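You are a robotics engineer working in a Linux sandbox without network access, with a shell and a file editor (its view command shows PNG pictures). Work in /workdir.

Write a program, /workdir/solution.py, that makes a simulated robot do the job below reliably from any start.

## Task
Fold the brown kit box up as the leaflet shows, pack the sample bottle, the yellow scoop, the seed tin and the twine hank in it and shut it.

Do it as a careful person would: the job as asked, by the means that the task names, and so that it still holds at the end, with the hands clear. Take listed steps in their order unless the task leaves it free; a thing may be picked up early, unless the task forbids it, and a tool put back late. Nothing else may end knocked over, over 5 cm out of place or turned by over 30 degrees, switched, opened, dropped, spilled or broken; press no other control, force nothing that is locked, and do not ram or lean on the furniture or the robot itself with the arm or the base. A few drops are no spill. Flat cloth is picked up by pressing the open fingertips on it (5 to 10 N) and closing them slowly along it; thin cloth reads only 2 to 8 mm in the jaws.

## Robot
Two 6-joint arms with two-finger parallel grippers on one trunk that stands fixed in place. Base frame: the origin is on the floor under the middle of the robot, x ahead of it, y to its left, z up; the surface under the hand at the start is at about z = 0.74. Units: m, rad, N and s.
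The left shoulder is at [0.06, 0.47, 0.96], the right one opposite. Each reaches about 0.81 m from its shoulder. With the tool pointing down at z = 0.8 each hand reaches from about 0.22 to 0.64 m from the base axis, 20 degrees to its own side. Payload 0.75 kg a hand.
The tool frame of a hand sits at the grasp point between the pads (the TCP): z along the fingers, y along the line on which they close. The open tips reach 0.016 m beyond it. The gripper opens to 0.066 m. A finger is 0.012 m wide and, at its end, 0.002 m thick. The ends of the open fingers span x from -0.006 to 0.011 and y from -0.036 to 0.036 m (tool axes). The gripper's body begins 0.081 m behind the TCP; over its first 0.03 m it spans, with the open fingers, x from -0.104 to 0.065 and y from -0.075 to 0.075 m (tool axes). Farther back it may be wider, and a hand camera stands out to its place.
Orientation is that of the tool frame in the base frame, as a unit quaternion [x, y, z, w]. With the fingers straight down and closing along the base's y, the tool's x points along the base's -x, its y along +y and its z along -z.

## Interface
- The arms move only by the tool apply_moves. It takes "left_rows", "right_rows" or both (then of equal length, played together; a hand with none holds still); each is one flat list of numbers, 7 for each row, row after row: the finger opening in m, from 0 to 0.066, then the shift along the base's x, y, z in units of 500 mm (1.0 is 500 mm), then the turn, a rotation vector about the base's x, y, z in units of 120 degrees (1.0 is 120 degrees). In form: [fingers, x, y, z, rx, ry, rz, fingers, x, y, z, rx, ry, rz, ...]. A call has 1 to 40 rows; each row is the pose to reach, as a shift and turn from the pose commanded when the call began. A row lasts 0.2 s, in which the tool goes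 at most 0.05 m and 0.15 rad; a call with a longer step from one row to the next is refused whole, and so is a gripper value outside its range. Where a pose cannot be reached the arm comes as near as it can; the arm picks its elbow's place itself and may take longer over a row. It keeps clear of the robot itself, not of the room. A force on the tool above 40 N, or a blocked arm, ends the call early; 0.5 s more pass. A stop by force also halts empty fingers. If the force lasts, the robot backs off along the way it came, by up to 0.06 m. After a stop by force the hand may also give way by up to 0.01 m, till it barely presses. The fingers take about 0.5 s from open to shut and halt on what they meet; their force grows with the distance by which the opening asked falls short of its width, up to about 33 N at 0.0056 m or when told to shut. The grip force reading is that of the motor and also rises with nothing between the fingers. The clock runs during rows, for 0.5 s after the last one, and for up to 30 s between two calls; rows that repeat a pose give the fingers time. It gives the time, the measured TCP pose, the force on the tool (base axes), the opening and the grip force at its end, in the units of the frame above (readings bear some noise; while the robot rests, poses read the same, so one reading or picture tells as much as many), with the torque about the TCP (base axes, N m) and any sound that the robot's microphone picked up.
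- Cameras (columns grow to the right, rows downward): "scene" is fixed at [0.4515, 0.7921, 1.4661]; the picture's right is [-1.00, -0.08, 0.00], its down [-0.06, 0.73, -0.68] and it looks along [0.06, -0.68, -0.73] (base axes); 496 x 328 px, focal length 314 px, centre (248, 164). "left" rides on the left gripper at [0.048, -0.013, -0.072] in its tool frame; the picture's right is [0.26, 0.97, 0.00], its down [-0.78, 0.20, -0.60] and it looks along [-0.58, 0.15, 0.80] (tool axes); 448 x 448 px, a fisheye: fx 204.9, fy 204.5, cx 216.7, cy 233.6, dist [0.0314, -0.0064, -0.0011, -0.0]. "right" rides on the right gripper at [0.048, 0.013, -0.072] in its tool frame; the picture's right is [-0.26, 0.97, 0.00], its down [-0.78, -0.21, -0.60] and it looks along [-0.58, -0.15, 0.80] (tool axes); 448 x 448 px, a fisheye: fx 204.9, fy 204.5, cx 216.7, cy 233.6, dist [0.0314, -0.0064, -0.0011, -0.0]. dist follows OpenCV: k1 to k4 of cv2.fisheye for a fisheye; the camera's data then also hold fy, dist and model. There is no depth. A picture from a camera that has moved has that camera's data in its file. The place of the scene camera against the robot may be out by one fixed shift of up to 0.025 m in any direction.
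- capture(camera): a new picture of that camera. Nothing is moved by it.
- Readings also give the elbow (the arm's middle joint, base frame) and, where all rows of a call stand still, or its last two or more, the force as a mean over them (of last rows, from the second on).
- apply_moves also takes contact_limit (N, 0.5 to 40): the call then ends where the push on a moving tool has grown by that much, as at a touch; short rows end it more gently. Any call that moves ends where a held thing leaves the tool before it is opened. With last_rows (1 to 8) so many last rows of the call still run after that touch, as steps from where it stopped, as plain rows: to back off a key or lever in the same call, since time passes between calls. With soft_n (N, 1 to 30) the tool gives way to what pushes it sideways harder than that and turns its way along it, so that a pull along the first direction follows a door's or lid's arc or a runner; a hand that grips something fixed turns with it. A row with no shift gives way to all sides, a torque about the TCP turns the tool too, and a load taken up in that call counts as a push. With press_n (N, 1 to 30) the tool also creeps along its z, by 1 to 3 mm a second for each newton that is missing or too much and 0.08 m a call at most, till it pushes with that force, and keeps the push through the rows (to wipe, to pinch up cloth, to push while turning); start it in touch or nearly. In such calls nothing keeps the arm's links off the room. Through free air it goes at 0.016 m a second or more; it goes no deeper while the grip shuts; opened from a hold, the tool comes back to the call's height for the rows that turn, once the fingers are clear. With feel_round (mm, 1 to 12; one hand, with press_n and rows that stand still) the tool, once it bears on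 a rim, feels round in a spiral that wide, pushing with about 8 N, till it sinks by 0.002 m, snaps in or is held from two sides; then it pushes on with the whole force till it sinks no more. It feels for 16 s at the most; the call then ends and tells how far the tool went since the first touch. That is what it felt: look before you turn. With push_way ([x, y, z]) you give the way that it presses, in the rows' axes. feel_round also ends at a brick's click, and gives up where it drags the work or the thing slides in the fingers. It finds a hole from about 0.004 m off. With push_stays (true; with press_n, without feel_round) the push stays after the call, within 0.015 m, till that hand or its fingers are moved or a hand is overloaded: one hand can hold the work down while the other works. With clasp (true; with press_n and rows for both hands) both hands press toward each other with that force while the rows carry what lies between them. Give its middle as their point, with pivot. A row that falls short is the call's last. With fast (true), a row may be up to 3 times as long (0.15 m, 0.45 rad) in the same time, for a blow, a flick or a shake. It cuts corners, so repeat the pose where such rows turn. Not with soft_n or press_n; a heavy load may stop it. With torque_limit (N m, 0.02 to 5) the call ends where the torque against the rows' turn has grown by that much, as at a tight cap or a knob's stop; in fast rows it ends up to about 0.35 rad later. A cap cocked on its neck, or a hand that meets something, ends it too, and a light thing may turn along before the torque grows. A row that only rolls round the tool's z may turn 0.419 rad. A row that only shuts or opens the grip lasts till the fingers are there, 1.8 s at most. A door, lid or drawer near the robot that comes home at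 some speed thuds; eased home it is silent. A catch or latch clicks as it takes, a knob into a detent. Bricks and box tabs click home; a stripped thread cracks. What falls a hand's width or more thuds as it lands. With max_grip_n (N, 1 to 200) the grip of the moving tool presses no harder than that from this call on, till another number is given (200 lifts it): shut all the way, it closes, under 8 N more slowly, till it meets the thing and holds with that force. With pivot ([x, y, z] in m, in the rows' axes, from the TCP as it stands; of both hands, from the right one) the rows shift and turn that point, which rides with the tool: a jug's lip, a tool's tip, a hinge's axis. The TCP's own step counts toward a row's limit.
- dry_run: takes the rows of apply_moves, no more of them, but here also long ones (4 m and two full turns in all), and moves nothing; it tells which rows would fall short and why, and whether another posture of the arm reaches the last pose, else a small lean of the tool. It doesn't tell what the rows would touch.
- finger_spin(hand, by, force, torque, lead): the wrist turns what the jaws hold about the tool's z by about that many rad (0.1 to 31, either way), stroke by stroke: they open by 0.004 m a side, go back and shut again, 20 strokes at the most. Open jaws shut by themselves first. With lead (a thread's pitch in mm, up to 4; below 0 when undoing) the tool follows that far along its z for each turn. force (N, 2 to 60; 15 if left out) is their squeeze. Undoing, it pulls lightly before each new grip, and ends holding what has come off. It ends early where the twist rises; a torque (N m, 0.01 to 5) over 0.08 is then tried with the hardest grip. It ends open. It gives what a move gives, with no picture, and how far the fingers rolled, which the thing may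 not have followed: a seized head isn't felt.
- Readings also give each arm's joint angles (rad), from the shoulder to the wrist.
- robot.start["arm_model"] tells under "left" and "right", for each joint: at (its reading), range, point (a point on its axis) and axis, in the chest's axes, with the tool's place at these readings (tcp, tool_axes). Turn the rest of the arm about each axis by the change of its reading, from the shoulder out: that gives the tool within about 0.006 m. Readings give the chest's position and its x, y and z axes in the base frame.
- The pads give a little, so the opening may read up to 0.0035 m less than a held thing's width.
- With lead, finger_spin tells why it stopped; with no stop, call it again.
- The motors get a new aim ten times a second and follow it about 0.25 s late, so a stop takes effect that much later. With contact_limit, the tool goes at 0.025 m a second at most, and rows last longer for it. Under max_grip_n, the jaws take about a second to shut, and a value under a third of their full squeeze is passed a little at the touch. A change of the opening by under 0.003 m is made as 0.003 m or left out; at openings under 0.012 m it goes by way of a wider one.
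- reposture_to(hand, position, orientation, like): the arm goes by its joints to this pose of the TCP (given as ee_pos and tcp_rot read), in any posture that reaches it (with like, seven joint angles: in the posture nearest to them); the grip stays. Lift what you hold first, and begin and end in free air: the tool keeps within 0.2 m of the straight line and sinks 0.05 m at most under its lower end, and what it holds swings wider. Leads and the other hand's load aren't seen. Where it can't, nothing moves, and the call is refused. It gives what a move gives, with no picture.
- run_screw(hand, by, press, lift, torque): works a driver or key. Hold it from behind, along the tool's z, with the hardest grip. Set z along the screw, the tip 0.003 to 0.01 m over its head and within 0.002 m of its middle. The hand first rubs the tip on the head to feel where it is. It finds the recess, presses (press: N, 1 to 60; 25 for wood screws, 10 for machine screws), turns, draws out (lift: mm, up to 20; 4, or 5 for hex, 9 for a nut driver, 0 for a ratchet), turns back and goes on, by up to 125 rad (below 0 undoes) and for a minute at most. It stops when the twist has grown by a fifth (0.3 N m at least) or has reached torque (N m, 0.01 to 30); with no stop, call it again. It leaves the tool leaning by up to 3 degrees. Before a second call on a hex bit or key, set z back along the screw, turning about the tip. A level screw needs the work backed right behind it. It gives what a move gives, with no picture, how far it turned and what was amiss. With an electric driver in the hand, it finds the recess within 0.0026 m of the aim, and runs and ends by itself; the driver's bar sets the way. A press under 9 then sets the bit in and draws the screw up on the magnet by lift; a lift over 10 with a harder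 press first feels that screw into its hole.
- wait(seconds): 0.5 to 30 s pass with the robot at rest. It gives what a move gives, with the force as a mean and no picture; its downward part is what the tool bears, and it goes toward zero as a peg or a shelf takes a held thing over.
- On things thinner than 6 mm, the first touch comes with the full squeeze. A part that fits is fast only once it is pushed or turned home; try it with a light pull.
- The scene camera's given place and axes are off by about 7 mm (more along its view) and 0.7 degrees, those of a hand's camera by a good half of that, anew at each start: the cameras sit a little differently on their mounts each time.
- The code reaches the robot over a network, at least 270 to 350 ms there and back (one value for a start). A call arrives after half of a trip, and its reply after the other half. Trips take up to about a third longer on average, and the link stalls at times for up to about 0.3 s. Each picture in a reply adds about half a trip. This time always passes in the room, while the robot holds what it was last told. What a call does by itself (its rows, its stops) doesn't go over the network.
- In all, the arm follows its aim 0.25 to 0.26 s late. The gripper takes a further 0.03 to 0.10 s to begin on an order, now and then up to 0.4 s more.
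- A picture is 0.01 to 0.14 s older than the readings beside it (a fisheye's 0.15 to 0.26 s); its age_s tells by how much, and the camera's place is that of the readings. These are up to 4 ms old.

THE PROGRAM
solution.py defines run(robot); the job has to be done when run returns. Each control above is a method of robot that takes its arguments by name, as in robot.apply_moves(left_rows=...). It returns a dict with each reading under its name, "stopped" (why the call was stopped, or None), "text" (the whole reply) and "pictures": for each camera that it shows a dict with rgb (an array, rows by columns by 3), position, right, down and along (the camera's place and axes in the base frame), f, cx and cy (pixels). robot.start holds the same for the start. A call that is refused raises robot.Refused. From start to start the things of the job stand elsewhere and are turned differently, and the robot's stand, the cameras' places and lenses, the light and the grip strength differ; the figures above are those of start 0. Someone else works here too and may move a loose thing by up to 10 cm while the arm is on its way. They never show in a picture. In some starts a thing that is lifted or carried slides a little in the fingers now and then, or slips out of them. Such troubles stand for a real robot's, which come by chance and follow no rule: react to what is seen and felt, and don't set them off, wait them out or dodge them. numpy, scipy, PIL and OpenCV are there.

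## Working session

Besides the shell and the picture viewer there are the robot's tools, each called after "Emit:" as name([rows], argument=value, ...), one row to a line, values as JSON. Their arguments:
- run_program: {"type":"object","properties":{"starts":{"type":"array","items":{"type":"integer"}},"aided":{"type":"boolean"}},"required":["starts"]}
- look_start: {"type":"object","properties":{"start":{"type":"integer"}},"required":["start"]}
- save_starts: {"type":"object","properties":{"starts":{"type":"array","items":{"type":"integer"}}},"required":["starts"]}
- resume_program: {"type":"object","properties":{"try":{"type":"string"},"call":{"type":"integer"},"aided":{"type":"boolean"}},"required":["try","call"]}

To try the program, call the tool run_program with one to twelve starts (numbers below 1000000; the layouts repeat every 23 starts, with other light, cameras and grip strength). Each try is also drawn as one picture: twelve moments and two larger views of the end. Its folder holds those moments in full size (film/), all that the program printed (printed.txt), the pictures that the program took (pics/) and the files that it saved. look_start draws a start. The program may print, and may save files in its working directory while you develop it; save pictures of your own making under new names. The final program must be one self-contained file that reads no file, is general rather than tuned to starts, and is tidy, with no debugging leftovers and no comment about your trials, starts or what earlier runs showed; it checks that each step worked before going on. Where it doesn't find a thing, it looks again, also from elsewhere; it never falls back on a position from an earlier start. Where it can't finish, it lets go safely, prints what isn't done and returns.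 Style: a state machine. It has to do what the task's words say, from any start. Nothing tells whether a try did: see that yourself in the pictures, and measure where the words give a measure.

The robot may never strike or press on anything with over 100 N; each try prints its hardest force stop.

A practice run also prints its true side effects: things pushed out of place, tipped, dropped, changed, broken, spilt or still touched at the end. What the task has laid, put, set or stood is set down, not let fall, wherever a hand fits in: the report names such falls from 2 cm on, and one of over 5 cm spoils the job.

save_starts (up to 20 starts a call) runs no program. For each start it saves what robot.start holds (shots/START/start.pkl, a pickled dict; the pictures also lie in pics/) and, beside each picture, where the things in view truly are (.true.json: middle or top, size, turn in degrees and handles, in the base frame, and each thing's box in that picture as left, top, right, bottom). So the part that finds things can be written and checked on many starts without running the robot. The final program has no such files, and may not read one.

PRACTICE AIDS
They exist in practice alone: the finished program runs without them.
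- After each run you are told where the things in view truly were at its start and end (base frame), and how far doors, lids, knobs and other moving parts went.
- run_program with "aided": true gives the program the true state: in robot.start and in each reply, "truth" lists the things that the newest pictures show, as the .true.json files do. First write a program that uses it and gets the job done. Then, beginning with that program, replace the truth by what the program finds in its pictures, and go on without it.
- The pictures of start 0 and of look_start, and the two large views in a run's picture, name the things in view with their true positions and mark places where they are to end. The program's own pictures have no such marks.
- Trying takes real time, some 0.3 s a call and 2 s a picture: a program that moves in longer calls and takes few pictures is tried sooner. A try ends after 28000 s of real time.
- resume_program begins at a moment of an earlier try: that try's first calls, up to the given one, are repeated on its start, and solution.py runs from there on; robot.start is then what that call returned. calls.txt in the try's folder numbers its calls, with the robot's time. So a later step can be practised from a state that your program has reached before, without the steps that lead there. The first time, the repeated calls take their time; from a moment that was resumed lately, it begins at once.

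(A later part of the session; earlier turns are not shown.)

Emit:
run_program(starts=[62,63,64,65,66,67,68,69], aided=true)

```text
start 62: the program ran to its end; ended at 1093 s after 484 calls; force stops 2, the hardest at 49 N; side effects: none; picture: runs/079_start62/film.png
truly, at the start (base frame, m): brown kit box middle [0.384, 0.281, 0.741], turned 21.0 degrees; sample bottle middle [0.349, -0.15, 0.759], turned -8.0 degrees; brown kit box inside top [0.384, 0.283, 0.743], turned 21.0 degrees; yellow scoop middle [0.454, -0.164, 0.759], turned -8.0 degrees; seed tin middle [0.329, -0.233, 0.759], turned -8.0 degrees; twine hank middle [0.438, -0.248, 0.759], turned -8.0 degrees; goods board middle [0.389, -0.201, 0.748], turned -8.0 degrees; brown kit box left front ear middle [0.302, 0.153, 0.741], turned to -0.0 degrees (shut 90.0, open 0.0); brown kit box inner wall middle [0.433, 0.153, 0.741], turned to -0.0 degrees (shut 90.0, open 0.0); brown kit box wall top middle [0.425, 0.175, 0.741], turned to -0.0 degrees (shut 90.0, open 0.0); brown kit box front wall middle [0.416, 0.199, 0.741], turned to -0.0 degrees (shut 90.0, open 0.0); brown kit box left side middle [0.269, 0.237, 0.741], turned to 0.0 degrees (shut 90.0, open 0.0); brown kit box left back ear middle [0.238, 0.319, 0.741], turned to 0.0 degrees (shut 90.0, open 0.0); brown kit box right front ear middle [0.531, 0.24, 0.741], turned to -0.0 degrees (shut 90.0, open 0.0); brown kit box back wall middle [0.353, 0.364, 0.741], turned to -0.0 degrees (shut 90.0, open 0.0); brown kit box right side middle [0.5, 0.325, 0.741], turned to 0.0 degrees (shut 90.0, open 0.0)
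truly, at the end (base frame, m): brown kit box middle [0.374, 0.174, 0.741], turned -18.0 degrees; brown kit box inside top [0.374, 0.176, 0.743], turned -18.0 degrees; brown kit box left back ear middle [0.32, 0.258, 0.763], turned to 89.3 degrees (shut 90.0, open 0.0); brown kit box back wall middle [0.394, 0.238, 0.763], turned to 87.1 degrees (shut 90.0, open 0.0); brown kit box left lid wing middle [0.282, 0.209, 0.767], turned to 88.8 degrees (shut 90.0, open 0.0); brown kit box lid middle [0.376, 0.181, 0.783], turned to 94.2 degrees (shut 90.0, open 0.0); brown kit box left side middle [0.277, 0.205, 0.763], turned to 89.4 degrees (shut 90.0, open 0.0); goods board middle [0.389, -0.201, 0.748], turned -8.0 degrees; brown kit box wall top middle [0.354, 0.113, 0.785], turned to 86.8 degrees (shut 90.0, open 0.0); brown kit box left front ear middle [0.283, 0.137, 0.763], turned to 89.5 degrees (shut 90.0, open 0.0); brown kit box lid flap middle [0.356, 0.121, 0.764], turned to 85.3 degrees (shut 90.0, open 0.0); brown kit box inner wall middle [0.355, 0.117, 0.764], turned to 92.3 degrees (shut 90.0, open 0.0); brown kit box front wall middle [0.353, 0.11, 0.763], turned to 89.3 degrees (shut 90.0, open 0.0); brown kit box right side middle [0.47, 0.142, 0.763], turned to 89.5 degrees (shut 90.0, open 0.0); red tray middle [0.614, -0.39, 0.752], turned -90.0 degrees; hand sprayer middle [0.604, -0.581, 0.819], turned -90.0 degrees
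truly, parts that move: brown kit box left front ear turns from 90 (shut) to 0 (open) degrees: -0 at the start, -78 to 157.1 on the way, 89.5 at the end; brown kit box inner wall turns from 90 (shut) to 0 (open) degrees: -0 at the start, -0.1 to 108.6 on the way, 92.3 at the end; brown kit box wall top turns from 90 (shut) to 0 (open) degrees: -0 at the start, -0 to 107.8 on the way, 86.8 at the end; brown kit box front wall turns from 90 (shut) to 0 (open) degrees: -0 at the start, -0.1 to 90.6 on the way, 89.3 at the end; brown kit box left side turns from 90 (shut) to 0 (open) degrees: 0 at the start, 0 to 161 on the way, 89.4 at the end; brown kit box left back ear turns from 90 (shut) to 0 (open) degrees: 0 at the start, -77.9 to 159.4 on the way, 89.3 at the end; brown kit box right front ear turns from 90 (shut) to 0 (open) degrees: -0 at the start, -78.2 to 156.6 on the way, 89.5 at the end; brown kit box back wall turns from 90 (shut) to 0 (open) degrees: -0 at the start, -0.8 to 90.6 on the way, 87.1 at the end

start 63: the program ran to its end; ended at 1158 s after 522 calls; force stops 3, the hardest at 51 N; side effects: none; picture: runs/079_start63/film.png
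truly, at the start (base frame, m): brown kit box middle [0.467, 0.322, 0.741], turned 29.0 degrees; sample bottle middle [0.611, -0.046, 0.759], turned -109.0 degrees; brown kit box inside top [0.466, 0.323, 0.743], turned 29.0 degrees; yellow scoop middle [0.576, -0.147, 0.759], turned -109.0 degrees; seed tin middle [0.534, -0.011, 0.759], turned -109.0 degrees; twine hank middle [0.498, -0.115, 0.759], turned -109.0 degrees; brown kit box front wall middle [0.51, 0.245, 0.741], turned to -0.0 degrees (shut 90.0, open 0.0); brown kit box left side middle [0.359, 0.262, 0.741], turned to 0.0 degrees (shut 90.0, open 0.0); brown kit box wall top middle [0.522, 0.223, 0.741], turned to -0.0 degrees (shut 90.0, open 0.0); brown kit box back wall middle [0.424, 0.399, 0.741], turned to -0.0 degrees (shut 90.0, open 0.0); brown kit box left front ear middle [0.403, 0.183, 0.741], turned to -0.0 degrees (shut 90.0, open 0.0); brown kit box inner wall middle [0.534, 0.202, 0.741], turned to -0.0 degrees (shut 90.0, open 0.0); brown kit box left back ear middle [0.317, 0.338, 0.741], turned to 0.0 degrees (shut 90.0, open 0.0); brown kit box right side middle [0.574, 0.382, 0.741], turned to 0.0 degrees (shut 90.0, open 0.0); brown kit box right front ear middle [0.618, 0.303, 0.741], turned to -0.0 degrees (shut 90.0, open 0.0); brown kit box right back ear middle [0.531, 0.458, 0.741], turned to 0.0 degrees (shut 90.0, open 0.0)
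truly, at the end (base frame, m): brown kit box middle [0.375, 0.172, 0.742], turned -19.0 degrees; brown kit box inside top [0.376, 0.174, 0.743], turned -19.0 degrees; brown kit box left back ear middle [0.323, 0.257, 0.763], turned to 89.3 degrees (shut 90.0, open 0.0); brown kit box back wall middle [0.397, 0.236, 0.763], turned to 87.1 degrees (shut 90.0, open 0.0); brown kit box lid middle [0.378, 0.179, 0.784], turned to 93.6 degrees (shut 90.0, open 0.0); brown kit box left lid wing middle [0.285, 0.208, 0.768], turned to 87.5 degrees (shut 90.0, open 0.0); brown kit box left side middle [0.279, 0.205, 0.763], turned to 89.8 degrees (shut 90.0, open 0.0); brown kit box wall top middle [0.355, 0.112, 0.784], turned to 94.9 degrees (shut 90.0, open 0.0); brown kit box left front ear middle [0.284, 0.136, 0.763], turned to 89.5 degrees (shut 90.0, open 0.0); brown kit box lid flap middle [0.358, 0.12, 0.766], turned to 85.8 degrees (shut 90.0, open 0.0); brown kit box inner wall middle [0.356, 0.116, 0.763], turned to 84.1 degrees (shut 90.0, open 0.0); brown kit box front wall middle [0.354, 0.109, 0.763], turned to 89.4 degrees (shut 90.0, open 0.0); brown kit box right side middle [0.471, 0.139, 0.763], turned to 90.3 degrees (shut 90.0, open 0.0); goods board middle [0.554, -0.076, 0.748], turned -109.0 degrees; red tray middle [0.714, -0.39, 0.752], turned -90.0 degrees
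truly, parts that move: brown kit box front wall turns from 90 (shut) to 0 (open) degrees: -0 at the start, -0 to 90.6 on the way, 89.4 at the end; brown kit box left side turns from 90 (shut) to 0 (open) degrees: 0 at the start, 0 to 155.3 on the way, 89.8 at the end; brown kit box wall top turns from 90 (shut) to 0 (open) degrees: -0 at the start, -0 to 128.4 on the way, 94.9 at the end; brown kit box back wall turns from 90 (shut) to 0 (open) degrees: -0 at the start, -1 to 90.6 on the way, 87.1 at the end; brown kit box left front ear turns from 90 (shut) to 0 (open) degrees: -0 at the start, -47.9 to 160 on the way, 89.5 at the end; brown kit box inner wall turns from 90 (shut) to 0 (open) degrees: -0 at the start, -0.1 to 109.4 on the way, 84.1 at the end; brown kit box left back ear turns from 90 (shut) to 0 (open) degrees: 0 at the start, -48.3 to 157.6 on the way, 89.3 at the end; brown kit box right side turns from 90 (shut) to 0 (open) degrees: 0 at the start, 0 to 160.3 on the way, 90.3 at the end

start 64: the program ran to its end; ended at 1070 s after 474 calls; force stops 1, the hardest at 46 N; side effects: none; picture: runs/079_start64/film.png
truly, at the start (base frame, m): brown kit box middle [0.497, 0.222, 0.741], turned -29.0 degrees; sample bottle middle [0.531, -0.333, 0.759], turned 114.0 degrees; brown kit box inside top [0.498, 0.223, 0.743], turned -29.0 degrees; yellow scoop middle [0.488, -0.236, 0.759], turned 114.0 degrees; seed tin middle [0.612, -0.306, 0.759], turned 114.0 degrees; twine hank middle [0.567, -0.206, 0.759], turned 114.0 degrees; brown kit box wall top middle [0.442, 0.123, 0.741], turned to -0.0 degrees (shut 90.0, open 0.0); brown kit box inner wall middle [0.43, 0.102, 0.741], turned to -0.0 degrees (shut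 90.0, open 0.0); brown kit box front wall middle [0.454, 0.145, 0.741], turned to -0.0 degrees (shut 90.0, open 0.0); brown kit box left front ear middle [0.346, 0.203, 0.741], turned to -0.0 degrees (shut 90.0, open 0.0); brown kit box left side middle [0.39, 0.282, 0.741], turned to 0.0 degrees (shut 90.0, open 0.0); brown kit box right front ear middle [0.56, 0.083, 0.741], turned to -0.0 degrees (shut 90.0, open 0.0); brown kit box right side middle [0.605, 0.161, 0.741], turned to 0.0 degrees (shut 90.0, open 0.0); brown kit box back wall middle [0.541, 0.299, 0.741], turned to -0.0 degrees (shut 90.0, open 0.0); brown kit box left back ear middle [0.433, 0.358, 0.741], turned to 0.0 degrees (shut 90.0, open 0.0); goods board middle [0.553, -0.272, 0.748], turned 114.0 degrees
truly, at the end (base frame, m): brown kit box inside top [0.379, 0.18, 0.743], turned -17.0 degrees; brown kit box left back ear middle [0.323, 0.262, 0.763], turned to 89.3 degrees (shut 90.0, open 0.0); brown kit box back wall middle [0.398, 0.243, 0.763], turned to 87.1 degrees (shut 90.0, open 0.0); brown kit box lid middle [0.381, 0.185, 0.783], turned to 94.0 degrees (shut 90.0, open 0.0); brown kit box left lid wing middle [0.286, 0.211, 0.767], turned to 87.4 degrees (shut 90.0, open 0.0); brown kit box left side middle [0.281, 0.208, 0.763], turned to 89.5 degrees (shut 90.0, open 0.0); brown kit box wall top middle [0.36, 0.118, 0.785], turned to 82.9 degrees (shut 90.0, open 0.0); brown kit box left front ear middle [0.289, 0.139, 0.763], turned to 89.5 degrees (shut 90.0, open 0.0); brown kit box lid flap middle [0.363, 0.126, 0.765], turned to 85.6 degrees (shut 90.0, open 0.0); brown kit box inner wall middle [0.361, 0.121, 0.764], turned to 96.1 degrees (shut 90.0, open 0.0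); brown kit box front wall middle [0.359, 0.115, 0.763], turned to 89.3 degrees (shut 90.0, open 0.0); brown kit box right side middle [0.476, 0.149, 0.763], turned to 89.6 degrees (shut 90.0, open 0.0); goods board middle [0.554, -0.272, 0.748], turned 114.0 degrees
truly, parts that move: brown kit box wall top turns from 90 (shut) to 0 (open) degrees: -0 at the start, -0 to 111.4 on the way, 82.9 at the end; brown kit box inner wall turns from 90 (shut) to 0 (open) degrees: -0 at the start, -0.1 to 109 on the way, 96.1 at the end; brown kit box front wall turns from 90 (shut) to 0 (open) degrees: -0 at the start, -0 to 90.6 on the way, 89.3 at the end; brown kit box left front ear turns from 90 (shut) to 0 (open) degrees: -0 at the start, -74.9 to 158.3 on the way, 89.5 at the end; brown kit box left side turns from 90 (shut) to 0 (open) degrees: 0 at the start, 0 to 159.7 on the way, 89.5 at the end; brown kit box right front ear turns from 90 (shut) to 0 (open) degrees: -0 at the start, -78.3 to 159.7 on the way, 89.5 at the end; brown kit box right side turns from 90 (shut) to 0 (open) degrees: 0 at the start, 0 to 160.9 on the way, 89.6 at the end; brown kit box back wall turns from 90 (shut) to 0 (open) degrees: -0 at the start, -1 to 90.4 on the way, 87.1 at the end

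start 65: the program ran to its end; ended at 1447 s after 609 calls; force stops 3, the hardest at 50 N; side effects: none; picture: runs/079_start65/film.png
truly, at the start (base frame, m): brown kit box middle [0.451, 0.169, 0.741], turned -36.0 degrees; sample bottle middle [0.491, -0.206, 0.759], turned 27.0 degrees; brown kit box inside top [0.452, 0.171, 0.743], turned -36.0 degrees; yellow scoop middle [0.586, -0.159, 0.759], turned 27.0 degrees; seed tin middle [0.521, -0.286, 0.759], turned 27.0 degrees; twine hank middle [0.62, -0.237, 0.759], turned 27.0 degrees; brown kit box wall top middle [0.384, 0.078, 0.741], turned to -0.0 degrees (shut 90.0, open 0.0); brown kit box inner wall middle [0.369, 0.058, 0.741], turned to -0.0 degrees (shut 90.0, open 0.0); brown kit box left front ear middle [0.298, 0.169, 0.741], turned to -0.0 degrees (shut 90.0, open 0.0); brown kit box front wall middle [0.399, 0.098, 0.741], turned to -0.0 degrees (shut 90.0, open 0.0); goods board middle [0.552, -0.226, 0.748], turned 27.0 degrees; brown kit box left side middle [0.351, 0.242, 0.741], turned to 0.0 degrees (shut 90.0, open 0.0); brown kit box right front ear middle [0.497, 0.024, 0.741], turned to -0.0 degrees (shut 90.0, open 0.0); brown kit box left back ear middle [0.403, 0.313, 0.741], turned to 0.0 degrees (shut 90.0, open 0.0); brown kit box back wall middle [0.503, 0.241, 0.741], turned to -0.0 degrees (shut 90.0, open 0.0); brown kit box right side middle [0.55, 0.097, 0.741], turned to 0.0 degrees (shut 90.0, open 0.0)
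truly, at the end (base frame, m): brown kit box middle [0.384, 0.169, 0.741], turned -10.0 degrees; sample bottle middle [0.344, 0.149, 0.752], turned 171.0 degrees; brown kit box inside top [0.385, 0.171, 0.743], turned -10.0 degrees; yellow scoop middle [0.436, 0.194, 0.752], turned 170.0 degrees; seed tin middle [0.344, 0.206, 0.752], turned 171.0 degrees; twine hank middle [0.43, 0.143, 0.752], turned 170.0 degrees; brown kit box left back ear middle [0.32, 0.248, 0.763], turned to 83.7 degrees (shut 90.0, open 0.0); brown kit box left side middle [0.285, 0.187, 0.763], turned to 90.3 degrees (shut 90.0, open 0.0); brown kit box back wall middle [0.4, 0.254, 0.75], turned to 24.0 degrees (shut 90.0, open 0.0); brown kit box wall top middle [0.373, 0.107, 0.784], turned to 94.9 degrees (shut 90.0, open 0.0); brown kit box inner wall middle [0.374, 0.111, 0.763], turned to 84.1 degrees (shut 90.0, open 0.0); brown kit box left front ear middle [0.3, 0.12, 0.763], turned to 89.6 degrees (shut 90.0, open 0.0); brown kit box front wall middle [0.373, 0.104, 0.763], turned to 89.4 degrees (shut 90.0, open 0.0); brown kit box right back ear middle [0.472, 0.22, 0.763], turned to 85.9 degrees (shut 90.0, open 0.0); brown kit box left lid wing middle [0.317, 0.343, 0.799], turned to 90.5 degrees (shut 90.0, open 0.0); brown kit box lid middle [0.413, 0.329, 0.783], turned to -1.0 degrees (shut 90.0, open 0.0)
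truly, parts that move: brown kit box wall top turns from 90 (shut) to 0 (open) degrees: -0 at the start, -0 to 127.4 on the way, 94.9 at the end; brown kit box inner wall turns from 90 (shut) to 0 (open) degrees: -0 at the start, -0.1 to 109.5 on the way, 84.1 at the end; brown kit box left front ear turns from 90 (shut) to 0 (open) degrees: -0 at the start, -39.9 to 159.6 on the way, 89.6 at the end; brown kit box front wall turns from 90 (shut) to 0 (open) degrees: -0 at the start, -0 to 90.8 on the way, 89.4 at the end; brown kit box left side turns from 90 (shut) to 0 (open) degrees: 0 at the start, 0 to 152.4 on the way, 90.3 at the end; brown kit box right front ear turns from 90 (shut) to 0 (open) degrees: -0 at the start, -76.2 to 158.8 on the way, 89.6 at the end; brown kit box left back ear turns from 90 (shut) to 0 (open) degrees: 0 at the start, -40.3 to 158.6 on the way, 83.7 at the end; brown kit box back wall turns from 90 (shut) to 0 (open) degrees: -0 at the start, -1.4 to 36.9 on the way, 24 at the end

start 66: the program ran to its end; ended at 1066 s after 480 calls; force stops 0; side effects: none; picture: runs/079_start66/film.png
truly, at the start (base frame, m): brown kit box middle [0.452, 0.303, 0.741], turned -180.0 degrees; sample bottle middle [0.447, -0.121, 0.759], turned -54.0 degrees; brown kit box inside top [0.452, 0.301, 0.743], turned -180.0 degrees; yellow scoop middle [0.51, -0.207, 0.759], turned -54.0 degrees; seed tin middle [0.373, -0.164, 0.759], turned -54.0 degrees; twine hank middle [0.438, -0.253, 0.759], turned -54.0 degrees; goods board middle [0.438, -0.185, 0.748], turned -54.0 degrees; brown kit box right lid wing middle [0.339, 0.128, 0.741], turned to 0.0 degrees (shut 90.0, open 0.0); brown kit box right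 back ear middle [0.329, 0.215, 0.741], turned to 0.0 degrees (shut 90.0, open 0.0); brown kit box lid middle [0.452, 0.131, 0.741], turned to -0.0 degrees (shut 90.0, open 0.0); brown kit box back wall middle [0.452, 0.214, 0.741], turned to -0.0 degrees (shut 90.0, open 0.0); brown kit box lid flap middle [0.452, 0.053, 0.741], turned to 0.0 degrees (shut 90.0, open 0.0); brown kit box right side middle [0.329, 0.302, 0.741], turned to 0.0 degrees (shut 90.0, open 0.0); brown kit box left lid wing middle [0.565, 0.129, 0.741], turned to 0.0 degrees (shut 90.0, open 0.0); brown kit box right front ear middle [0.329, 0.393, 0.741], turned to -0.0 degrees (shut 90.0, open 0.0); brown kit box left back ear middle [0.575, 0.215, 0.741], turned to 0.0 degrees (shut 90.0, open 0.0)
truly, at the end (base frame, m): brown kit box middle [0.373, 0.172, 0.741], turned -19.0 degrees; brown kit box inside top [0.374, 0.174, 0.743], turned -19.0 degrees; brown kit box left back ear middle [0.321, 0.258, 0.763], turned to 89.3 degrees (shut 90.0, open 0.0); brown kit box back wall middle [0.395, 0.236, 0.763], turned to 87.1 degrees (shut 90.0, open 0.0); brown kit box left lid wing middle [0.282, 0.209, 0.768], turned to 87.8 degrees (shut 90.0, open 0.0); brown kit box lid middle [0.375, 0.179, 0.784], turned to 93.4 degrees (shut 90.0, open 0.0); brown kit box left side middle [0.277, 0.206, 0.763], turned to 89.6 degrees (shut 90.0, open 0.0); brown kit box wall top middle [0.352, 0.112, 0.785], turned to 81.8 degrees (shut 90.0, open 0.0); brown kit box left front ear middle [0.282, 0.137, 0.763], turned to 89.5 degrees (shut 90.0, open 0.0); brown kit box lid flap middle [0.355, 0.12, 0.766], turned to 86.1 degrees (shut 90.0, open 0.0); brown kit box inner wall middle [0.353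, 0.116, 0.764], turned to 97.2 degrees (shut 90.0, open 0.0); goods board middle [0.442, -0.182, 0.748], turned -53.0 degrees; brown kit box front wall middle [0.351, 0.109, 0.763], turned to 89.4 degrees (shut 90.0, open 0.0); brown kit box right side middle [0.469, 0.139, 0.763], turned to 90.3 degrees (shut 90.0, open 0.0); red tray middle [0.714, -0.39, 0.752], turned -90.0 degrees
truly, parts that move: brown kit box right lid wing turns from 90 (shut) to 0 (open) degrees: 0 at the start, 0 to 165.6 on the way, 88.4 at the end; brown kit box right back ear turns from 90 (shut) to 0 (open) degrees: 0 at the start, -70.8 to 155.8 on the way, 88.9 at the end; brown kit box lid turns from 90 (shut) to 0 (open) degrees: -0 at the start, -0.7 to 93.4 on the way, 93.4 at the end; brown kit box back wall turns from 90 (shut) to 0 (open) degrees: -0 at the start, -1 to 90.6 on the way, 87.1 at the end; brown kit box lid flap turns from 90 (shut) to 0 (open) degrees: 0 at the start, 0 to 109.3 on the way, 86.1 at the end; brown kit box right side turns from 90 (shut) to 0 (open) degrees: 0 at the start, 0 to 158.4 on the way, 90.3 at the end; brown kit box left lid wing turns from 90 (shut) to 0 (open) degrees: 0 at the start, 0 to 166.6 on the way, 87.8 at the end; brown kit box right front ear turns from 90 (shut) to 0 (open) degrees: -0 at the start, -70.8 to 159.5 on the way, 89.6 at the end

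start 67: the program ran to its end; ended at 1124 s after 499 calls; force stops 1, the hardest at 45 N; side effects: none; picture: runs/079_start67/film.png
truly, at the start (base frame, m): brown kit box middle [0.356, 0.349, 0.741], turned -171.0 degrees; sample bottle middle [0.475, -0.239, 0.759], turned 162.0 degrees; brown kit box inside top [0.357, 0.347, 0.743], turned -171.0 degrees; yellow scoop middle [0.373, -0.207, 0.759], turned 162.0 degrees; seed tin middle [0.508, -0.161, 0.759], turned 162.0 degrees; twine hank middle [0.404, -0.128, 0.759], turned 162.0 degrees; brown kit box lid middle [0.383, 0.179, 0.741], turned to -0.0 degrees (shut 90.0, open 0.0); brown kit box back wall middle [0.37, 0.261, 0.741], turned to -0.0 degrees (shut 90.0, open 0.0); brown kit box right lid wing middle [0.271, 0.159, 0.741], turned to 0.0 degrees (shut 90.0, open 0.0); brown kit box lid flap middle [0.395, 0.102, 0.741], turned to 0.0 degrees (shut 90.0, open 0.0); brown kit box right back ear middle [0.248, 0.243, 0.741], turned to 0.0 degrees (shut 90.0, open 0.0); brown kit box left lid wing middle [0.495, 0.194, 0.741], turned to 0.0 degrees (shut 90.0, open 0.0); brown kit box left back ear middle [0.491, 0.281, 0.741], turned to 0.0 degrees (shut 90.0, open 0.0); brown kit box right side middle [0.235, 0.33, 0.741], turned to 0.0 degrees (shut 90.0, open 0.0); brown kit box left side middle [0.478, 0.367, 0.741], turned to 0.0 degrees (shut 90.0, open 0.0); brown kit box front wall middle [0.343, 0.436, 0.741], turned to -0.0 degrees (shut 90.0, open 0.0)
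truly, at the end (base frame, m): brown kit box middle [0.38, 0.174, 0.741], turned -13.0 degrees; brown kit box inside top [0.38, 0.176, 0.743], turned -13.0 degrees; brown kit box left back ear middle [0.318, 0.254, 0.763], turned to 89.3 degrees (shut 90.0, open 0.0); brown kit box back wall middle [0.395, 0.24, 0.763], turned to 87.2 degrees (shut 90.0, open 0.0); brown kit box lid middle [0.381, 0.181, 0.783], turned to 94.6 degrees (shut 90.0, open 0.0); brown kit box left lid wing middle [0.286, 0.201, 0.766], turned to 89.6 degrees (shut 90.0, open 0.0); brown kit box left side middle [0.28, 0.197, 0.763], turned to 89.5 degrees (shut 90.0, open 0.0); brown kit box wall top middle [0.365, 0.112, 0.785], turned to 90.0 degrees (shut 90.0, open 0.0); brown kit box left front ear middle [0.293, 0.129, 0.763], turned to 89.5 degrees (shut 90.0, open 0.0); brown kit box lid flap middle [0.367, 0.121, 0.763], turned to 84.9 degrees (shut 90.0, open 0.0); brown kit box inner wall middle [0.366, 0.116, 0.763], turned to 89.1 degrees (shut 90.0, open 0.0); goods board middle [0.444, -0.182, 0.748], turned 162.0 degrees; brown kit box front wall middle [0.364, 0.109, 0.763], turned to 89.3 degrees (shut 90.0, open 0.0); brown kit box right side middle [0.478, 0.152, 0.763], turned to 90.5 degrees (shut 90.0, open 0.0); red tray middle [0.614, -0.39, 0.752], turned -90.0 degrees; dosing cup middle [0.604, -0.58, 0.925], turned -90.0 degrees
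truly, parts that move: brown kit box lid turns from 90 (shut) to 0 (open) degrees: -0 at the start, -0.5 to 94.6 on the way, 94.6 at the end; brown kit box back wall turns from 90 (shut) to 0 (open) degrees: -0 at the start, -1.8 to 90.6 on the way, 87.2 at the end; brown kit box right lid wing turns from 90 (shut) to 0 (open) degrees: 0 at the start, 0 to 162.5 on the way, 87.6 at the end; brown kit box lid flap turns from 90 (shut) to 0 (open) degrees: 0 at the start, 0 to 108.9 on the way, 84.9 at the end; brown kit box right back ear turns from 90 (shut) to 0 (open) degrees: 0 at the start, -77.4 to 156.2 on the way, 89.4 at the end; brown kit box left lid wing turns from 90 (shut) to 0 (open) degrees: 0 at the start, 0 to 166.5 on the way, 89.6 at the end; brown kit box left back ear turns from 90 (shut) to 0 (open) degrees: 0 at the start, -74 to 157.6 on the way, 89.3 at the end; brown kit box right side turns from 90 (shut) to 0 (open) degrees: 0 at the start, 0 to 160.4 on the way, 90.5 at the end

start 68: the program ran to its end; ended at 1095 s after 490 calls; force stops 1, the hardest at 44 N; side effects: none; picture: runs/079_start68/film.png
truly, at the start (base frame, m): brown kit box middle [0.426, 0.195, 0.741], turned -47.0 degrees; sample bottle middle [0.441, -0.114, 0.759], turned -62.0 degrees; brown kit box inside top [0.427, 0.196, 0.743], turned -47.0 degrees; yellow scoop middle [0.492, -0.207, 0.759], turned -62.0 degrees; seed tin middle [0.362, -0.146, 0.759], turned -62.0 degrees; twine hank middle [0.414, -0.243, 0.759], turned -62.0 degrees; goods board middle [0.424, -0.176, 0.748], turned -62.0 degrees; brown kit box wall top middle [0.344, 0.118, 0.741], turned to -0.0 degrees (shut 90.0, open 0.0); brown kit box inner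 wall middle [0.326, 0.101, 0.741], turned to -0.0 degrees (shut 90.0, open 0.0); brown kit box front wall middle [0.362, 0.135, 0.741], turned to -0.0 degrees (shut 90.0, open 0.0); brown kit box right front ear middle [0.444, 0.044, 0.741], turned to -0.0 degrees (shut 90.0, open 0.0); brown kit box left front ear middle [0.276, 0.223, 0.741], turned to -0.0 degrees (shut 90.0, open 0.0); brown kit box right side middle [0.51, 0.105, 0.741], turned to 0.0 degrees (shut 90.0, open 0.0); brown kit box left side middle [0.342, 0.285, 0.741], turned to 0.0 degrees (shut 90.0, open 0.0); red tray middle [0.614, -0.44, 0.752], turned -90.0 degrees; brown kit box back wall middle [0.491, 0.256, 0.741], turned to -0.0 degrees (shut 90.0, open 0.0)
truly, at the end (base frame, m): brown kit box middle [0.367, 0.171, 0.741], turned -19.0 degrees; brown kit box inside top [0.368, 0.173, 0.743], turned -19.0 degrees; brown kit box left back ear middle [0.315, 0.257, 0.763], turned to 89.3 degrees (shut 90.0, open 0.0); brown kit box back wall middle [0.389, 0.235, 0.763], turned to 87.2 degrees (shut 90.0, open 0.0); brown kit box left lid wing middle [0.277, 0.208, 0.766], turned to 89.5 degrees (shut 90.0, open 0.0); brown kit box lid middle [0.369, 0.178, 0.782], turned to 94.8 degrees (shut 90.0, open 0.0); brown kit box left side middle [0.271, 0.205, 0.763], turned to 89.7 degrees (shut 90.0, open 0.0); brown kit box wall top middle [0.346, 0.111, 0.785], turned to 83.6 degrees (shut 90.0, open 0.0); brown kit box left front ear middle [0.276, 0.136, 0.763], turned to 89.5 degrees (shut 90.0, open 0.0); goods board middle [0.424, -0.176, 0.748], turned -62.0 degrees; brown kit box lid flap middle [0.349, 0.119, 0.763], turned to 84.7 degrees (shut 90.0, open 0.0); brown kit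 box inner wall middle [0.347, 0.115, 0.764], turned to 95.4 degrees (shut 90.0, open 0.0); brown kit box front wall middle [0.345, 0.108, 0.763], turned to 89.3 degrees (shut 90.0, open 0.0); brown kit box right side middle [0.462, 0.138, 0.763], turned to 91.0 degrees (shut 90.0, open 0.0); red tray middle [0.614, -0.44, 0.752], turned -90.0 degrees; dosing cup middle [0.604, -0.63, 0.925], turned -90.0 degrees
truly, parts that move: brown kit box wall top turns from 90 (shut) to 0 (open) degrees: -0 at the start, -0 to 104.3 on the way, 83.6 at the end; brown kit box inner wall turns from 90 (shut) to 0 (open) degrees: -0 at the start, -0.1 to 109.5 on the way, 95.4 at the end; brown kit box front wall turns from 90 (shut) to 0 (open) degrees: -0 at the start, -0 to 90.6 on the way, 89.3 at the end; brown kit box right front ear turns from 90 (shut) to 0 (open) degrees: -0 at the start, -77.4 to 158.3 on the way, 89.6 at the end; brown kit box left front ear turns from 90 (shut) to 0 (open) degrees: -0 at the start, -54.4 to 159.3 on the way, 89.5 at the end; brown kit box right side turns from 90 (shut) to 0 (open) degrees: 0 at the start, 0 to 160.6 on the way, 91 at the end; brown kit box left side turns from 90 (shut) to 0 (open) degrees: 0 at the start, 0 to 157 on the way, 89.7 at the end; brown kit box back wall turns from 90 (shut) to 0 (open) degrees: -0 at the start, -2 to 90.6 on the way, 87.2 at the end

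start 69: the program ran to its end; ended at 1150 s after 495 calls; force stops 1, the hardest at 50 N; side effects: none; picture: runs/079_start69/film.png
truly, at the start (base frame, m): brown kit box middle [0.47, 0.252, 0.741], turned -11.0 degrees; sample bottle middle [0.573, -0.021, 0.759], turned -90.0 degrees; brown kit box inside top [0.47, 0.254, 0.743], turned -11.0 degrees; yellow scoop middle [0.574, -0.127, 0.759], turned -90.0 degrees; seed tin middle [0.488, -0.013, 0.759], turned -90.0 degrees; twine hank middle [0.489, -0.123, 0.759], turned -90.0 degrees; brown kit box back wall middle [0.487, 0.339, 0.741], turned to -0.0 degrees (shut 90.0, open 0.0); brown kit box left side middle [0.349, 0.276, 0.741], turned to 0.0 degrees (shut 90.0, open 0.0); brown kit box left back ear middle [0.366, 0.362, 0.741], turned to 0.0 degrees (shut 90.0, open 0.0); brown kit box front wall middle [0.453, 0.166, 0.741], turned to -0.0 degrees (shut 90.0, open 0.0); brown kit box lid middle [0.502, 0.421, 0.741], turned to -0.0 degrees (shut 90.0, open 0.0); brown kit box wall top middle [0.448, 0.141, 0.741], turned to -0.0 degrees (shut 90.0, open 0.0); brown kit box right side middle [0.591, 0.229, 0.741], turned to 0.0 degrees (shut 90.0, open 0.0); brown kit box right back ear middle [0.607, 0.315, 0.741], turned to 0.0 degrees (shut 90.0, open 0.0); brown kit box left front ear middle [0.332, 0.187, 0.741], turned to -0.0 degrees (shut 90.0, open 0.0); brown kit box left lid wing middle [0.392, 0.445, 0.741], turned to 0.0 degrees (shut 90.0, open 0.0)
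truly, at the end (base frame, m): brown kit box middle [0.373, 0.178, 0.741], turned -19.0 degrees; brown kit box inside top [0.373, 0.18, 0.743], turned -19.0 degrees; brown kit box left back ear middle [0.321, 0.263, 0.763], turned to 89.3 degrees (shut 90.0, open 0.0); brown kit box back wall middle [0.395, 0.242, 0.763], turned to 87.1 degrees (shut 90.0, open 0.0); brown kit box lid middle [0.375, 0.185, 0.783], turned to 94.6 degrees (shut 90.0, open 0.0); brown kit box left lid wing middle [0.282, 0.215, 0.767], turned to 87.5 degrees (shut 90.0, open 0.0); brown kit box left side middle [0.277, 0.211, 0.763], turned to 89.7 degrees (shut 90.0, open 0.0); brown kit box wall top middle [0.352, 0.118, 0.784], turned to 92.8 degrees (shut 90.0, open 0.0); brown kit box left front ear middle [0.282, 0.143, 0.763], turned to 89.5 degrees (shut 90.0, open 0.0); brown kit box lid flap middle [0.355, 0.126, 0.763], turned to 84.9 degrees (shut 90.0, open 0.0); brown kit box inner wall middle [0.353, 0.122, 0.763], turned to 86.3 degrees (shut 90.0, open 0.0); brown kit box front wall middle [0.351, 0.115, 0.763], turned to 89.3 degrees (shut 90.0, open 0.0); brown kit box right side middle [0.469, 0.145, 0.763], turned to 89.6 degrees (shut 90.0, open 0.0); goods board middle [0.528, -0.068, 0.748], turned -90.0 degrees; red tray middle [0.714, -0.39, 0.752], turned -90.0 degrees
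truly, parts that move: brown kit box back wall turns from 90 (shut) to 0 (open) degrees: -0 at the start, -1.9 to 90.6 on the way, 87.1 at the end; brown kit box left side turns from 90 (shut) to 0 (open) degrees: 0 at the start, 0 to 152.3 on the way, 89.7 at the end; brown kit box left back ear turns from 90 (shut) to 0 (open) degrees: 0 at the start, -39.9 to 154.7 on the way, 89.3 at the end; brown kit box front wall turns from 90 (shut) to 0 (open) degrees: -0 at the start, -0.9 to 90.6 on the way, 89.3 at the end; brown kit box lid turns from 90 (shut) to 0 (open) degrees: -0 at the start, -0.7 to 94.6 on the way, 94.6 at the end; brown kit box wall top turns from 90 (shut) to 0 (open) degrees: -0 at the start, -0 to 105.5 on the way, 92.8 at the end; brown kit box right side turns from 90 (shut) to 0 (open) degrees: 0 at the start, 0 to 160.2 on the way, 89.6 at the end; brown kit box right back ear turns from 90 (shut) to 0 (open) degrees: 0 at the start, -78 to 158.7 on the way, 89.3 at the end
```

```bash
cd /workdir && cp -r src src_079; cut -c1-170 runs/079_start65/out.txt | tail -42; for s in 62 63 64 66 67 68 69; do echo == $s; grep -n "TROUBLE\|RECOVER\|ABORT\|Not done" runs/079_start$s/out.txt | cut -c1-150; done
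```

```text
curl inner c146 t316+21 T=67(-8) 
fold_up front psi74 r426 c155 t337+36 F=45 
  ! heard: click, click
roll  c172 t373+26 F=89 T=81 I=98 lfe=90 
turn_ear right back ear c185 t399+24 rbe=86 
turn_ear left back ear c192 t423+22 lbe=85 
carry  c202 t453+14 
fold_up right wing psi86 r484 c207 t467+50 rw=86 
carry  c232 t517+12 
fold_up left wing psi89 r473 c237 t529+51 lw=91 
carry  c262 t580+14 
fold_up flap psi80 r419 c273 t607+44 T=85 I=94 flap=44 
raise_back  c295 t651+21 
put sample bottle r(0,0,0) c311 t712+11 
RECOVER the sample bottle is not in the jaws
survey  c327 t751+6 B=37 
search  c331 t757+46 TROUBLE a good is not to be found
RECOVER a good is not to be found
survey  c352 t813+2 
put sample bottle l(0,180,0) c371 t862+15 ttle:-38,-21,12,-1 coop:293,-306,19,42  tin:263,-445,19,42 hank:346,-372,19,42
put seed tin r(0,0,0) c386 t895+12 
put seed tin l(0,180,0) c398 t927+14 ttle:-35,-40,12,2 coop:305,-299,19,44  tin:-46,28,12,0 hank:360,-364,19,44
put yellow scoop r(-10,0,0) c413 t960+12 
put yellow scoop l(0,180,0) c425 t991+14 ttle:-36,-39,12,1 coop:45,26,12,-4  tin:-46,28,12,0 hank:346,-378,19,42
put twine hank r(-15,180,0) c440 t1025+12 
put twine hank l(0,0,0) c452 t1056+14 ttle:-36,-39,12,1 coop:45,31,12,-1  tin:-46,29,12,0 hank:47,-21,12,0
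  ! stopped in row 7 (left hand): the force on the tool passed its limit at 49 N (the readings
RECOVER stopped in row 7 (left hand): the force on the too
survey  c469 t1090+4 T=95(-10) I=84(+10) B=31 
  ! stopped in row 8 (left hand): the force on the tool passed its limit at 41 N (the readings
RECOVER stopped in row 8 (left hand): the force on the too
survey  c479 t1107+4 
RECOVER the sample bottle is not in the jaws
survey  c493 t1136+2 
RECOVER the sample bottle is not in the jaws
survey  c515 t1195+3 
put sample bottle l(0,180,0) c532 t1237+11 ttle:-39,-15,12,0 coop:46,34,12,-1  tin:-47,37,12,3 hank:49,-18,12,-1
put seed tin l(0,180,0) c558 t1303+12 B=23 ttle:-37,-28,12,1 coop:46,33,12,0  tin:-50,28,12,0 hank:49,-18,12,0
RECOVER the seed tin is not in the jaws
survey  c587 t1382+5 
ABORT too many recover
end t1447 F=89 T=95 I=84 B=24 rs=91 rfe=90 ls=90 lfe=90 lbe=84 lw=90 rbe=86 rw=86 flap=44 ttle:-36,-27,12,1 coop:47,34,12,0  tin:-46,29,12,1 hank:50,-18,12,0
== 62
== 63
35:RECOVER the sample bottle is not in the jaws
== 64
== 66
== 67
== 68
== 69
28:RECOVER the seed tin is not in the jaws
```

```bash
cd /workdir && grep -n "c31[1-9] \|c32[0-7] \|c36[5-9] \|c37[0-9] \|c46[0-9] \|c47[0-9] " runs/079_start65/det.txt | cut -c1-150; echo; grep -n "spot\|find\|slid" runs/079_start65/det.txt | cut -c1-130 | head -70
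```

```text
330:   c311 pick r 226,-392,61 202,-366,61 e5 F8/-8 g35.3/0/9 
331:   c312 put r 39,-226,64 5,-217,64 e2 F20/0 g35.3/0/9 
333:   c314 put r 39,-225,29 5,-217,29 e2 F5/4 g35.3/0/10 
334:   c315 put r 39,-225,4.4 5,-217,4.4 e3 F20/8 g35.3/0/9 
335:   c316 put r 54,-227,78 -10,-212,78 e2 F7/-7 g66.0/66/0 
336:put sample bottle r(0,0,0) c311 t712+11 
337:   c317 rise r 54,-227,156 -10,-211,156 e2 F8/-8 g66.0/66/0 
338:   c319 hover l -8,-209,72 56,-225,73 e4 F7/4 g65.7/66/0 
340:   c321 pick l -4,-209,4.8 53,-222,5.0 e1 F4/4 g58.4/58/0 
341:   c322 pick l 6,-211,3.7 40,-218,3.6 e2 F18/5 g35.3/0/9 
343:   c324 pick l 24,-216,64 24,-216,64 e1 F11/-5 g0.0/0/0 
345:   c325 rise l 10,-212,150 31,-217,150 e9 F8/-8 g21.8/22/0 
346:   c326 rise r 103,-545,211 84,-482,211 e0 F3/-1 g66.0/66/0 
350:survey  c327 t751+6 B=37 
383:   c365 overlook l -7,-131,176 30,-76,175 e2 F18/-3 g66.0/66/0 
386:   c367 hover l -15,-217,70 49,-233,70 e2 F17/1 g66.0/66/0 
388:   c369 pick l -9,-217,6 47,-231,6 e3 F4/4 g58.4/58/0 
389:   c370 pick l 2,-219,4.2 36,-227,4.4 e1 F18/3 g35.6/0/8 
390:   c371 pick l 1,-220,62 36,-228,62 e2 F8/-8 g35.6/0/8 
391:   c372 put l -29,-40,64 -29,-5,64 e2 F16/-4 g35.6/0/8 
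394:   c375 put l -30,-38,31 -30,-2,31 e1 F6/4 g35.6/0/9 
395:   c376 put l -30,-37,9 -30,-2,9 e4 F15/14 g35.6/0/9 
396:   c377 put l -28,-53,84 -28,13,84 e2 F9/-8 g66.0/66/0 
397:put sample bottle l(0,180,0) c371 t862+15 ttle:-38,-21,12,-1 coop:293,-306,19,42  tin:263,-445,19,42 hank:346,-372,19,42
481:   c461 all_in l -5,-34,94 -5,32,94 e1 F16/-4 g66.0/66/0 
487:   c464 hover l -28,-72,71 -29,-6,72 e2 F6/5 g66.0/66/0 
490:   c466 pick l -20,-70,46 -21,-25,45 e0 F5/5 g44.9/45/0 T95 I84 mv7,-4
492:   c467 rise l -20,-77,149 -22,-12,148 e4 F8/-8 g65.7/66/0 B31 mv-0,-6
493:   c468 rise r 97,-550,211 79,-487,210 e0 F5/2 g65.3/66/0 
494:   c470 overlook l -20,-77,173 -22,-11,171 e4 F8/-8 g65.7/66/0 
495:   c472 overlook l -52,20,170 -32,83,170 e5 F13/-2 g65.7/66/0 L-1
497:survey  c469 t1090+4 T=95(-10) I=84(+10) B=31 
498:   c474 hover l -37,-57,73 -37,8,73 e3 F7/6 g65.7/66/0 
501:   c476 pick l -18,-64,45 -18,-20,43 e0 F4/4 g44.6/45/0 mv10,-8
503:   c477 rise l -20,-73,141 -21,-8,139 e4 F9/-9 g66.0/66/0 mv-1,-10
504:   c478 rise r 73,-542,211 57,-479,211 e0 F4/2 g65.3/66/0 
508:survey  c479 t1107+4 

2: #0 find_things  447,167,-36 d-4,-2,-0 t0 1.7s
4: #1 find_board  board 0.47 545,-217,26,750 r250 d-7,9,-1 z748 t0
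6: #2 find_board  board 0.71 550,-223,25,750 r250 d-2,3,-2 z748 t0
321: #75 spot bottle 0.83 489,-208,26,750 r190 d-2,-2,-1 z759 t0
322: #75 spot  scoop 0.79 584,-160,27,750 r190 d-2,-1,0 z759 t0
323: #75 spot ed tin 0.76 519,-289,27,750 r190 d-2,-3,0 z759 t0
324: #75 spot e hank 0.88 618,-238,-153,750 r190 d-2,-1,-180 z759 t0
327: #76 spot bottle 0.82 489,-209,26,750 r35 d-2,-3,-1 z759 t0
332: #77 slid bottle 0.58 345,-0,60,800 r16 d-1,-1,0 z809 t0
339: #78 spot bottle 0.81 347,3,61,740 r35 d1,1,0 z749 t0
353: #80 spot bottle 0.30 511,-293,-153,750 r190 d169,-290,147 z749 t0
355: #81 spot bottle 0.29 512,-293,-152,750 r190 d170,-290,148 z749 t0
358: #82 spot bottle 0.23 304,125,87,743 r190 d-38,128,27 z749 t0
359: #82 spot bottle 0.23 303,124,87,740 r20 d-39,127,27 z749 t0
361: #83 spot bottle 0.55 343,-5,60,740 r190 d1,-2,0 z749 t0
364: #84 spot bottle 0.29 511,-293,-149,750 r190 d169,-290,151 z749 t0
366: #85 spot bottle 0.21 242,403,-27,740 r190 d-100,406,-87 z749 t0
376: #87 spot bottle 0.30 511,-293,-153,750 r190 d169,-290,147 z749 t0
378: #88 spot bottle 0.30 511,-293,-153,750 r190 d169,-290,147 z749 t0
381: #89 spot bottle 0.19 250,355,42,743 r190 d-92,358,-18 z749 t0
382: #89 spot bottle 0.19 250,357,42,740 r20 d-92,360,-18 z749 t0
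384: #90 spot bottle 0.57 343,-5,60,740 r190 d1,-2,0 z749 t0
387: #91 spot bottle 0.81 343,-3,60,740 r35 d1,0,0 z749 t0
393: #93 slid bottle 0.47 340,198,524,801 r16 d0,-1,-0 z808 t0
399: #95 spot bottle 0.83 341,201,523,743 r30 d1,-1,-1 z752 t0
402: #96 spot ed tin 0.74 519,-289,26,750 r35 d-2,-3,-1 z759 t0
407: #97 slid ed tin 0.32 344,-0,59,803 r16 d-2,-2,-1 z811 t1
414: #98 spot ed tin 0.76 347,2,60,740 r35 d1,1,0 z749 t0
420: #100 slid ed tin 0.51 350,252,525,798 r16 d3,-2,0 z809 t0
426: #102 spot ed tin 0.76 348,254,523,743 r30 d2,-2,0 z752 t0
429: #103 spot  scoop 0.86 585,-161,26,750 r35 d-1,-2,-1 z759 t0
434: #104 slid  scoop 0.65 346,20,60,796 r16 d2,1,0 z806 t0
441: #105 spot  scoop 0.89 345,19,61,740 r35 d1,1,1 z749 t0
447: #107 slid  scoop 0.70 431,230,522,801 r16 d1,-1,1 z809 t0
453: #109 spot  scoop 0.90 435,231,520,743 r30 d1,-1,-1 z752 t0
456: #110 spot e hank 0.87 619,-240,-153,750 r35 d-1,-3,-180 z759 t0
461: #111 slid e hank 0.66 346,18,239,799 r16 d2,2,179 z808 t0
468: #112 spot e hank 0.91 346,18,240,740 r35 d-0,-1,-180 z749 t0
474: #114 slid e hank 0.60 428,183,346,799 r16 d6,-2,-178 z808 t1
480: #116 spot e hank 0.86 426,182,345,743 r30 d2,-2,180 z752 t0
483: #118 spot bottle 0.83 340,186,525,743 r30 d1,-2,-1 z752 t0
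484: #118 spot  scoop 0.83 438,233,524,743 r30 d3,-1,-0 z752 t0
485: #118 spot ed tin 0.82 348,255,524,743 r30 d1,-1,-1 z752 t0
486: #118 spot e hank 0.89 427,182,346,743 r30 d3,-2,-179 z752 t0
488: #119 spot bottle 0.78 340,187,526,743 r35 d1,-1,-0 z752 t0
499: #121 spot bottle 0.81 346,176,526,743 r35 d2,-0,-1 z753 t0
510: #123 spot bottle 0.81 352,158,527,743 r35 d2,-1,-1 z753 t0
512: #124 spot bottle 0.80 352,158,528,743 r35 d2,-1,-0 z753 t0
524: #126 spot bottle 0.28 596,-433,-2,750 r190 d248,-584,-171 z752 t0
525: #126 spot bottle 0.29 604,-447,4,740 r20 d256,-598,-165 z752 t0
527: #127 spot bottle 0.29 668,-255,-99,750 r190 d320,-406,92 z752 t0
530: #128 spot bottle 0.29 367,145,-13,743 r190 d19,-6,178 z752 t0
532: #129 spot bottle 0.86 350,151,168,740 r190 d2,-0,-1 z752 t0
533: #129 spot bottle 0.86 349,150,169,743 r20 d1,-1,0 z752 t0
536: #130 spot bottle 0.80 349,150,169,743 r35 d1,-1,0 z752 t0
548: #132 spot bottle 0.28 597,-427,1,750 r190 d248,-571,-169 z752 t0
549: #132 spot bottle 0.29 605,-434,5,740 r20 d256,-578,-165 z752 t0
551: #133 spot bottle 0.29 668,-256,-99,750 r190 d319,-400,91 z752 t0
554: #134 spot bottle 0.84 349,143,169,743 r190 d-0,-1,-1 z752 t0
557: #135 spot bottle 0.81 350,144,170,743 r35 d1,-0,0 z752 t0
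563: #137 slid bottle 0.38 348,154,530,801 r16 d1,-0,-1 z810 t0
569: #139 spot bottle 0.83 348,149,531,743 r30 d0,-0,-1 z752 t0
572: #141 spot bottle 0.87 348,149,530,743 r30 d0,-0,-2 z752 t0
573: #141 spot  scoop 0.73 443,186,527,743 r30 d4,1,-4 z752 t0
574: #141 spot ed tin 0.19 321,264,529,743 r30 d-27,63,-6 z752 t0
575: #141 spot ed tin 0.19 321,265,529,740 r20 d-27,64,-6 z752 t0
576: #141 spot e hank 0.86 438,133,349,743 r30 d3,-0,178 z752 t0
579: #142 spot ed tin 0.15 595,-147,128,750 r190 d247,-348,-47 z752 t0
581: #143 spot ed tin 0.21 634,-257,-183,750 r190 d286,-458,2 z752 t0
584: #144 spot ed tin 0.56 349,201,-185,743 r190 d1,-0,0 z752 t0
```

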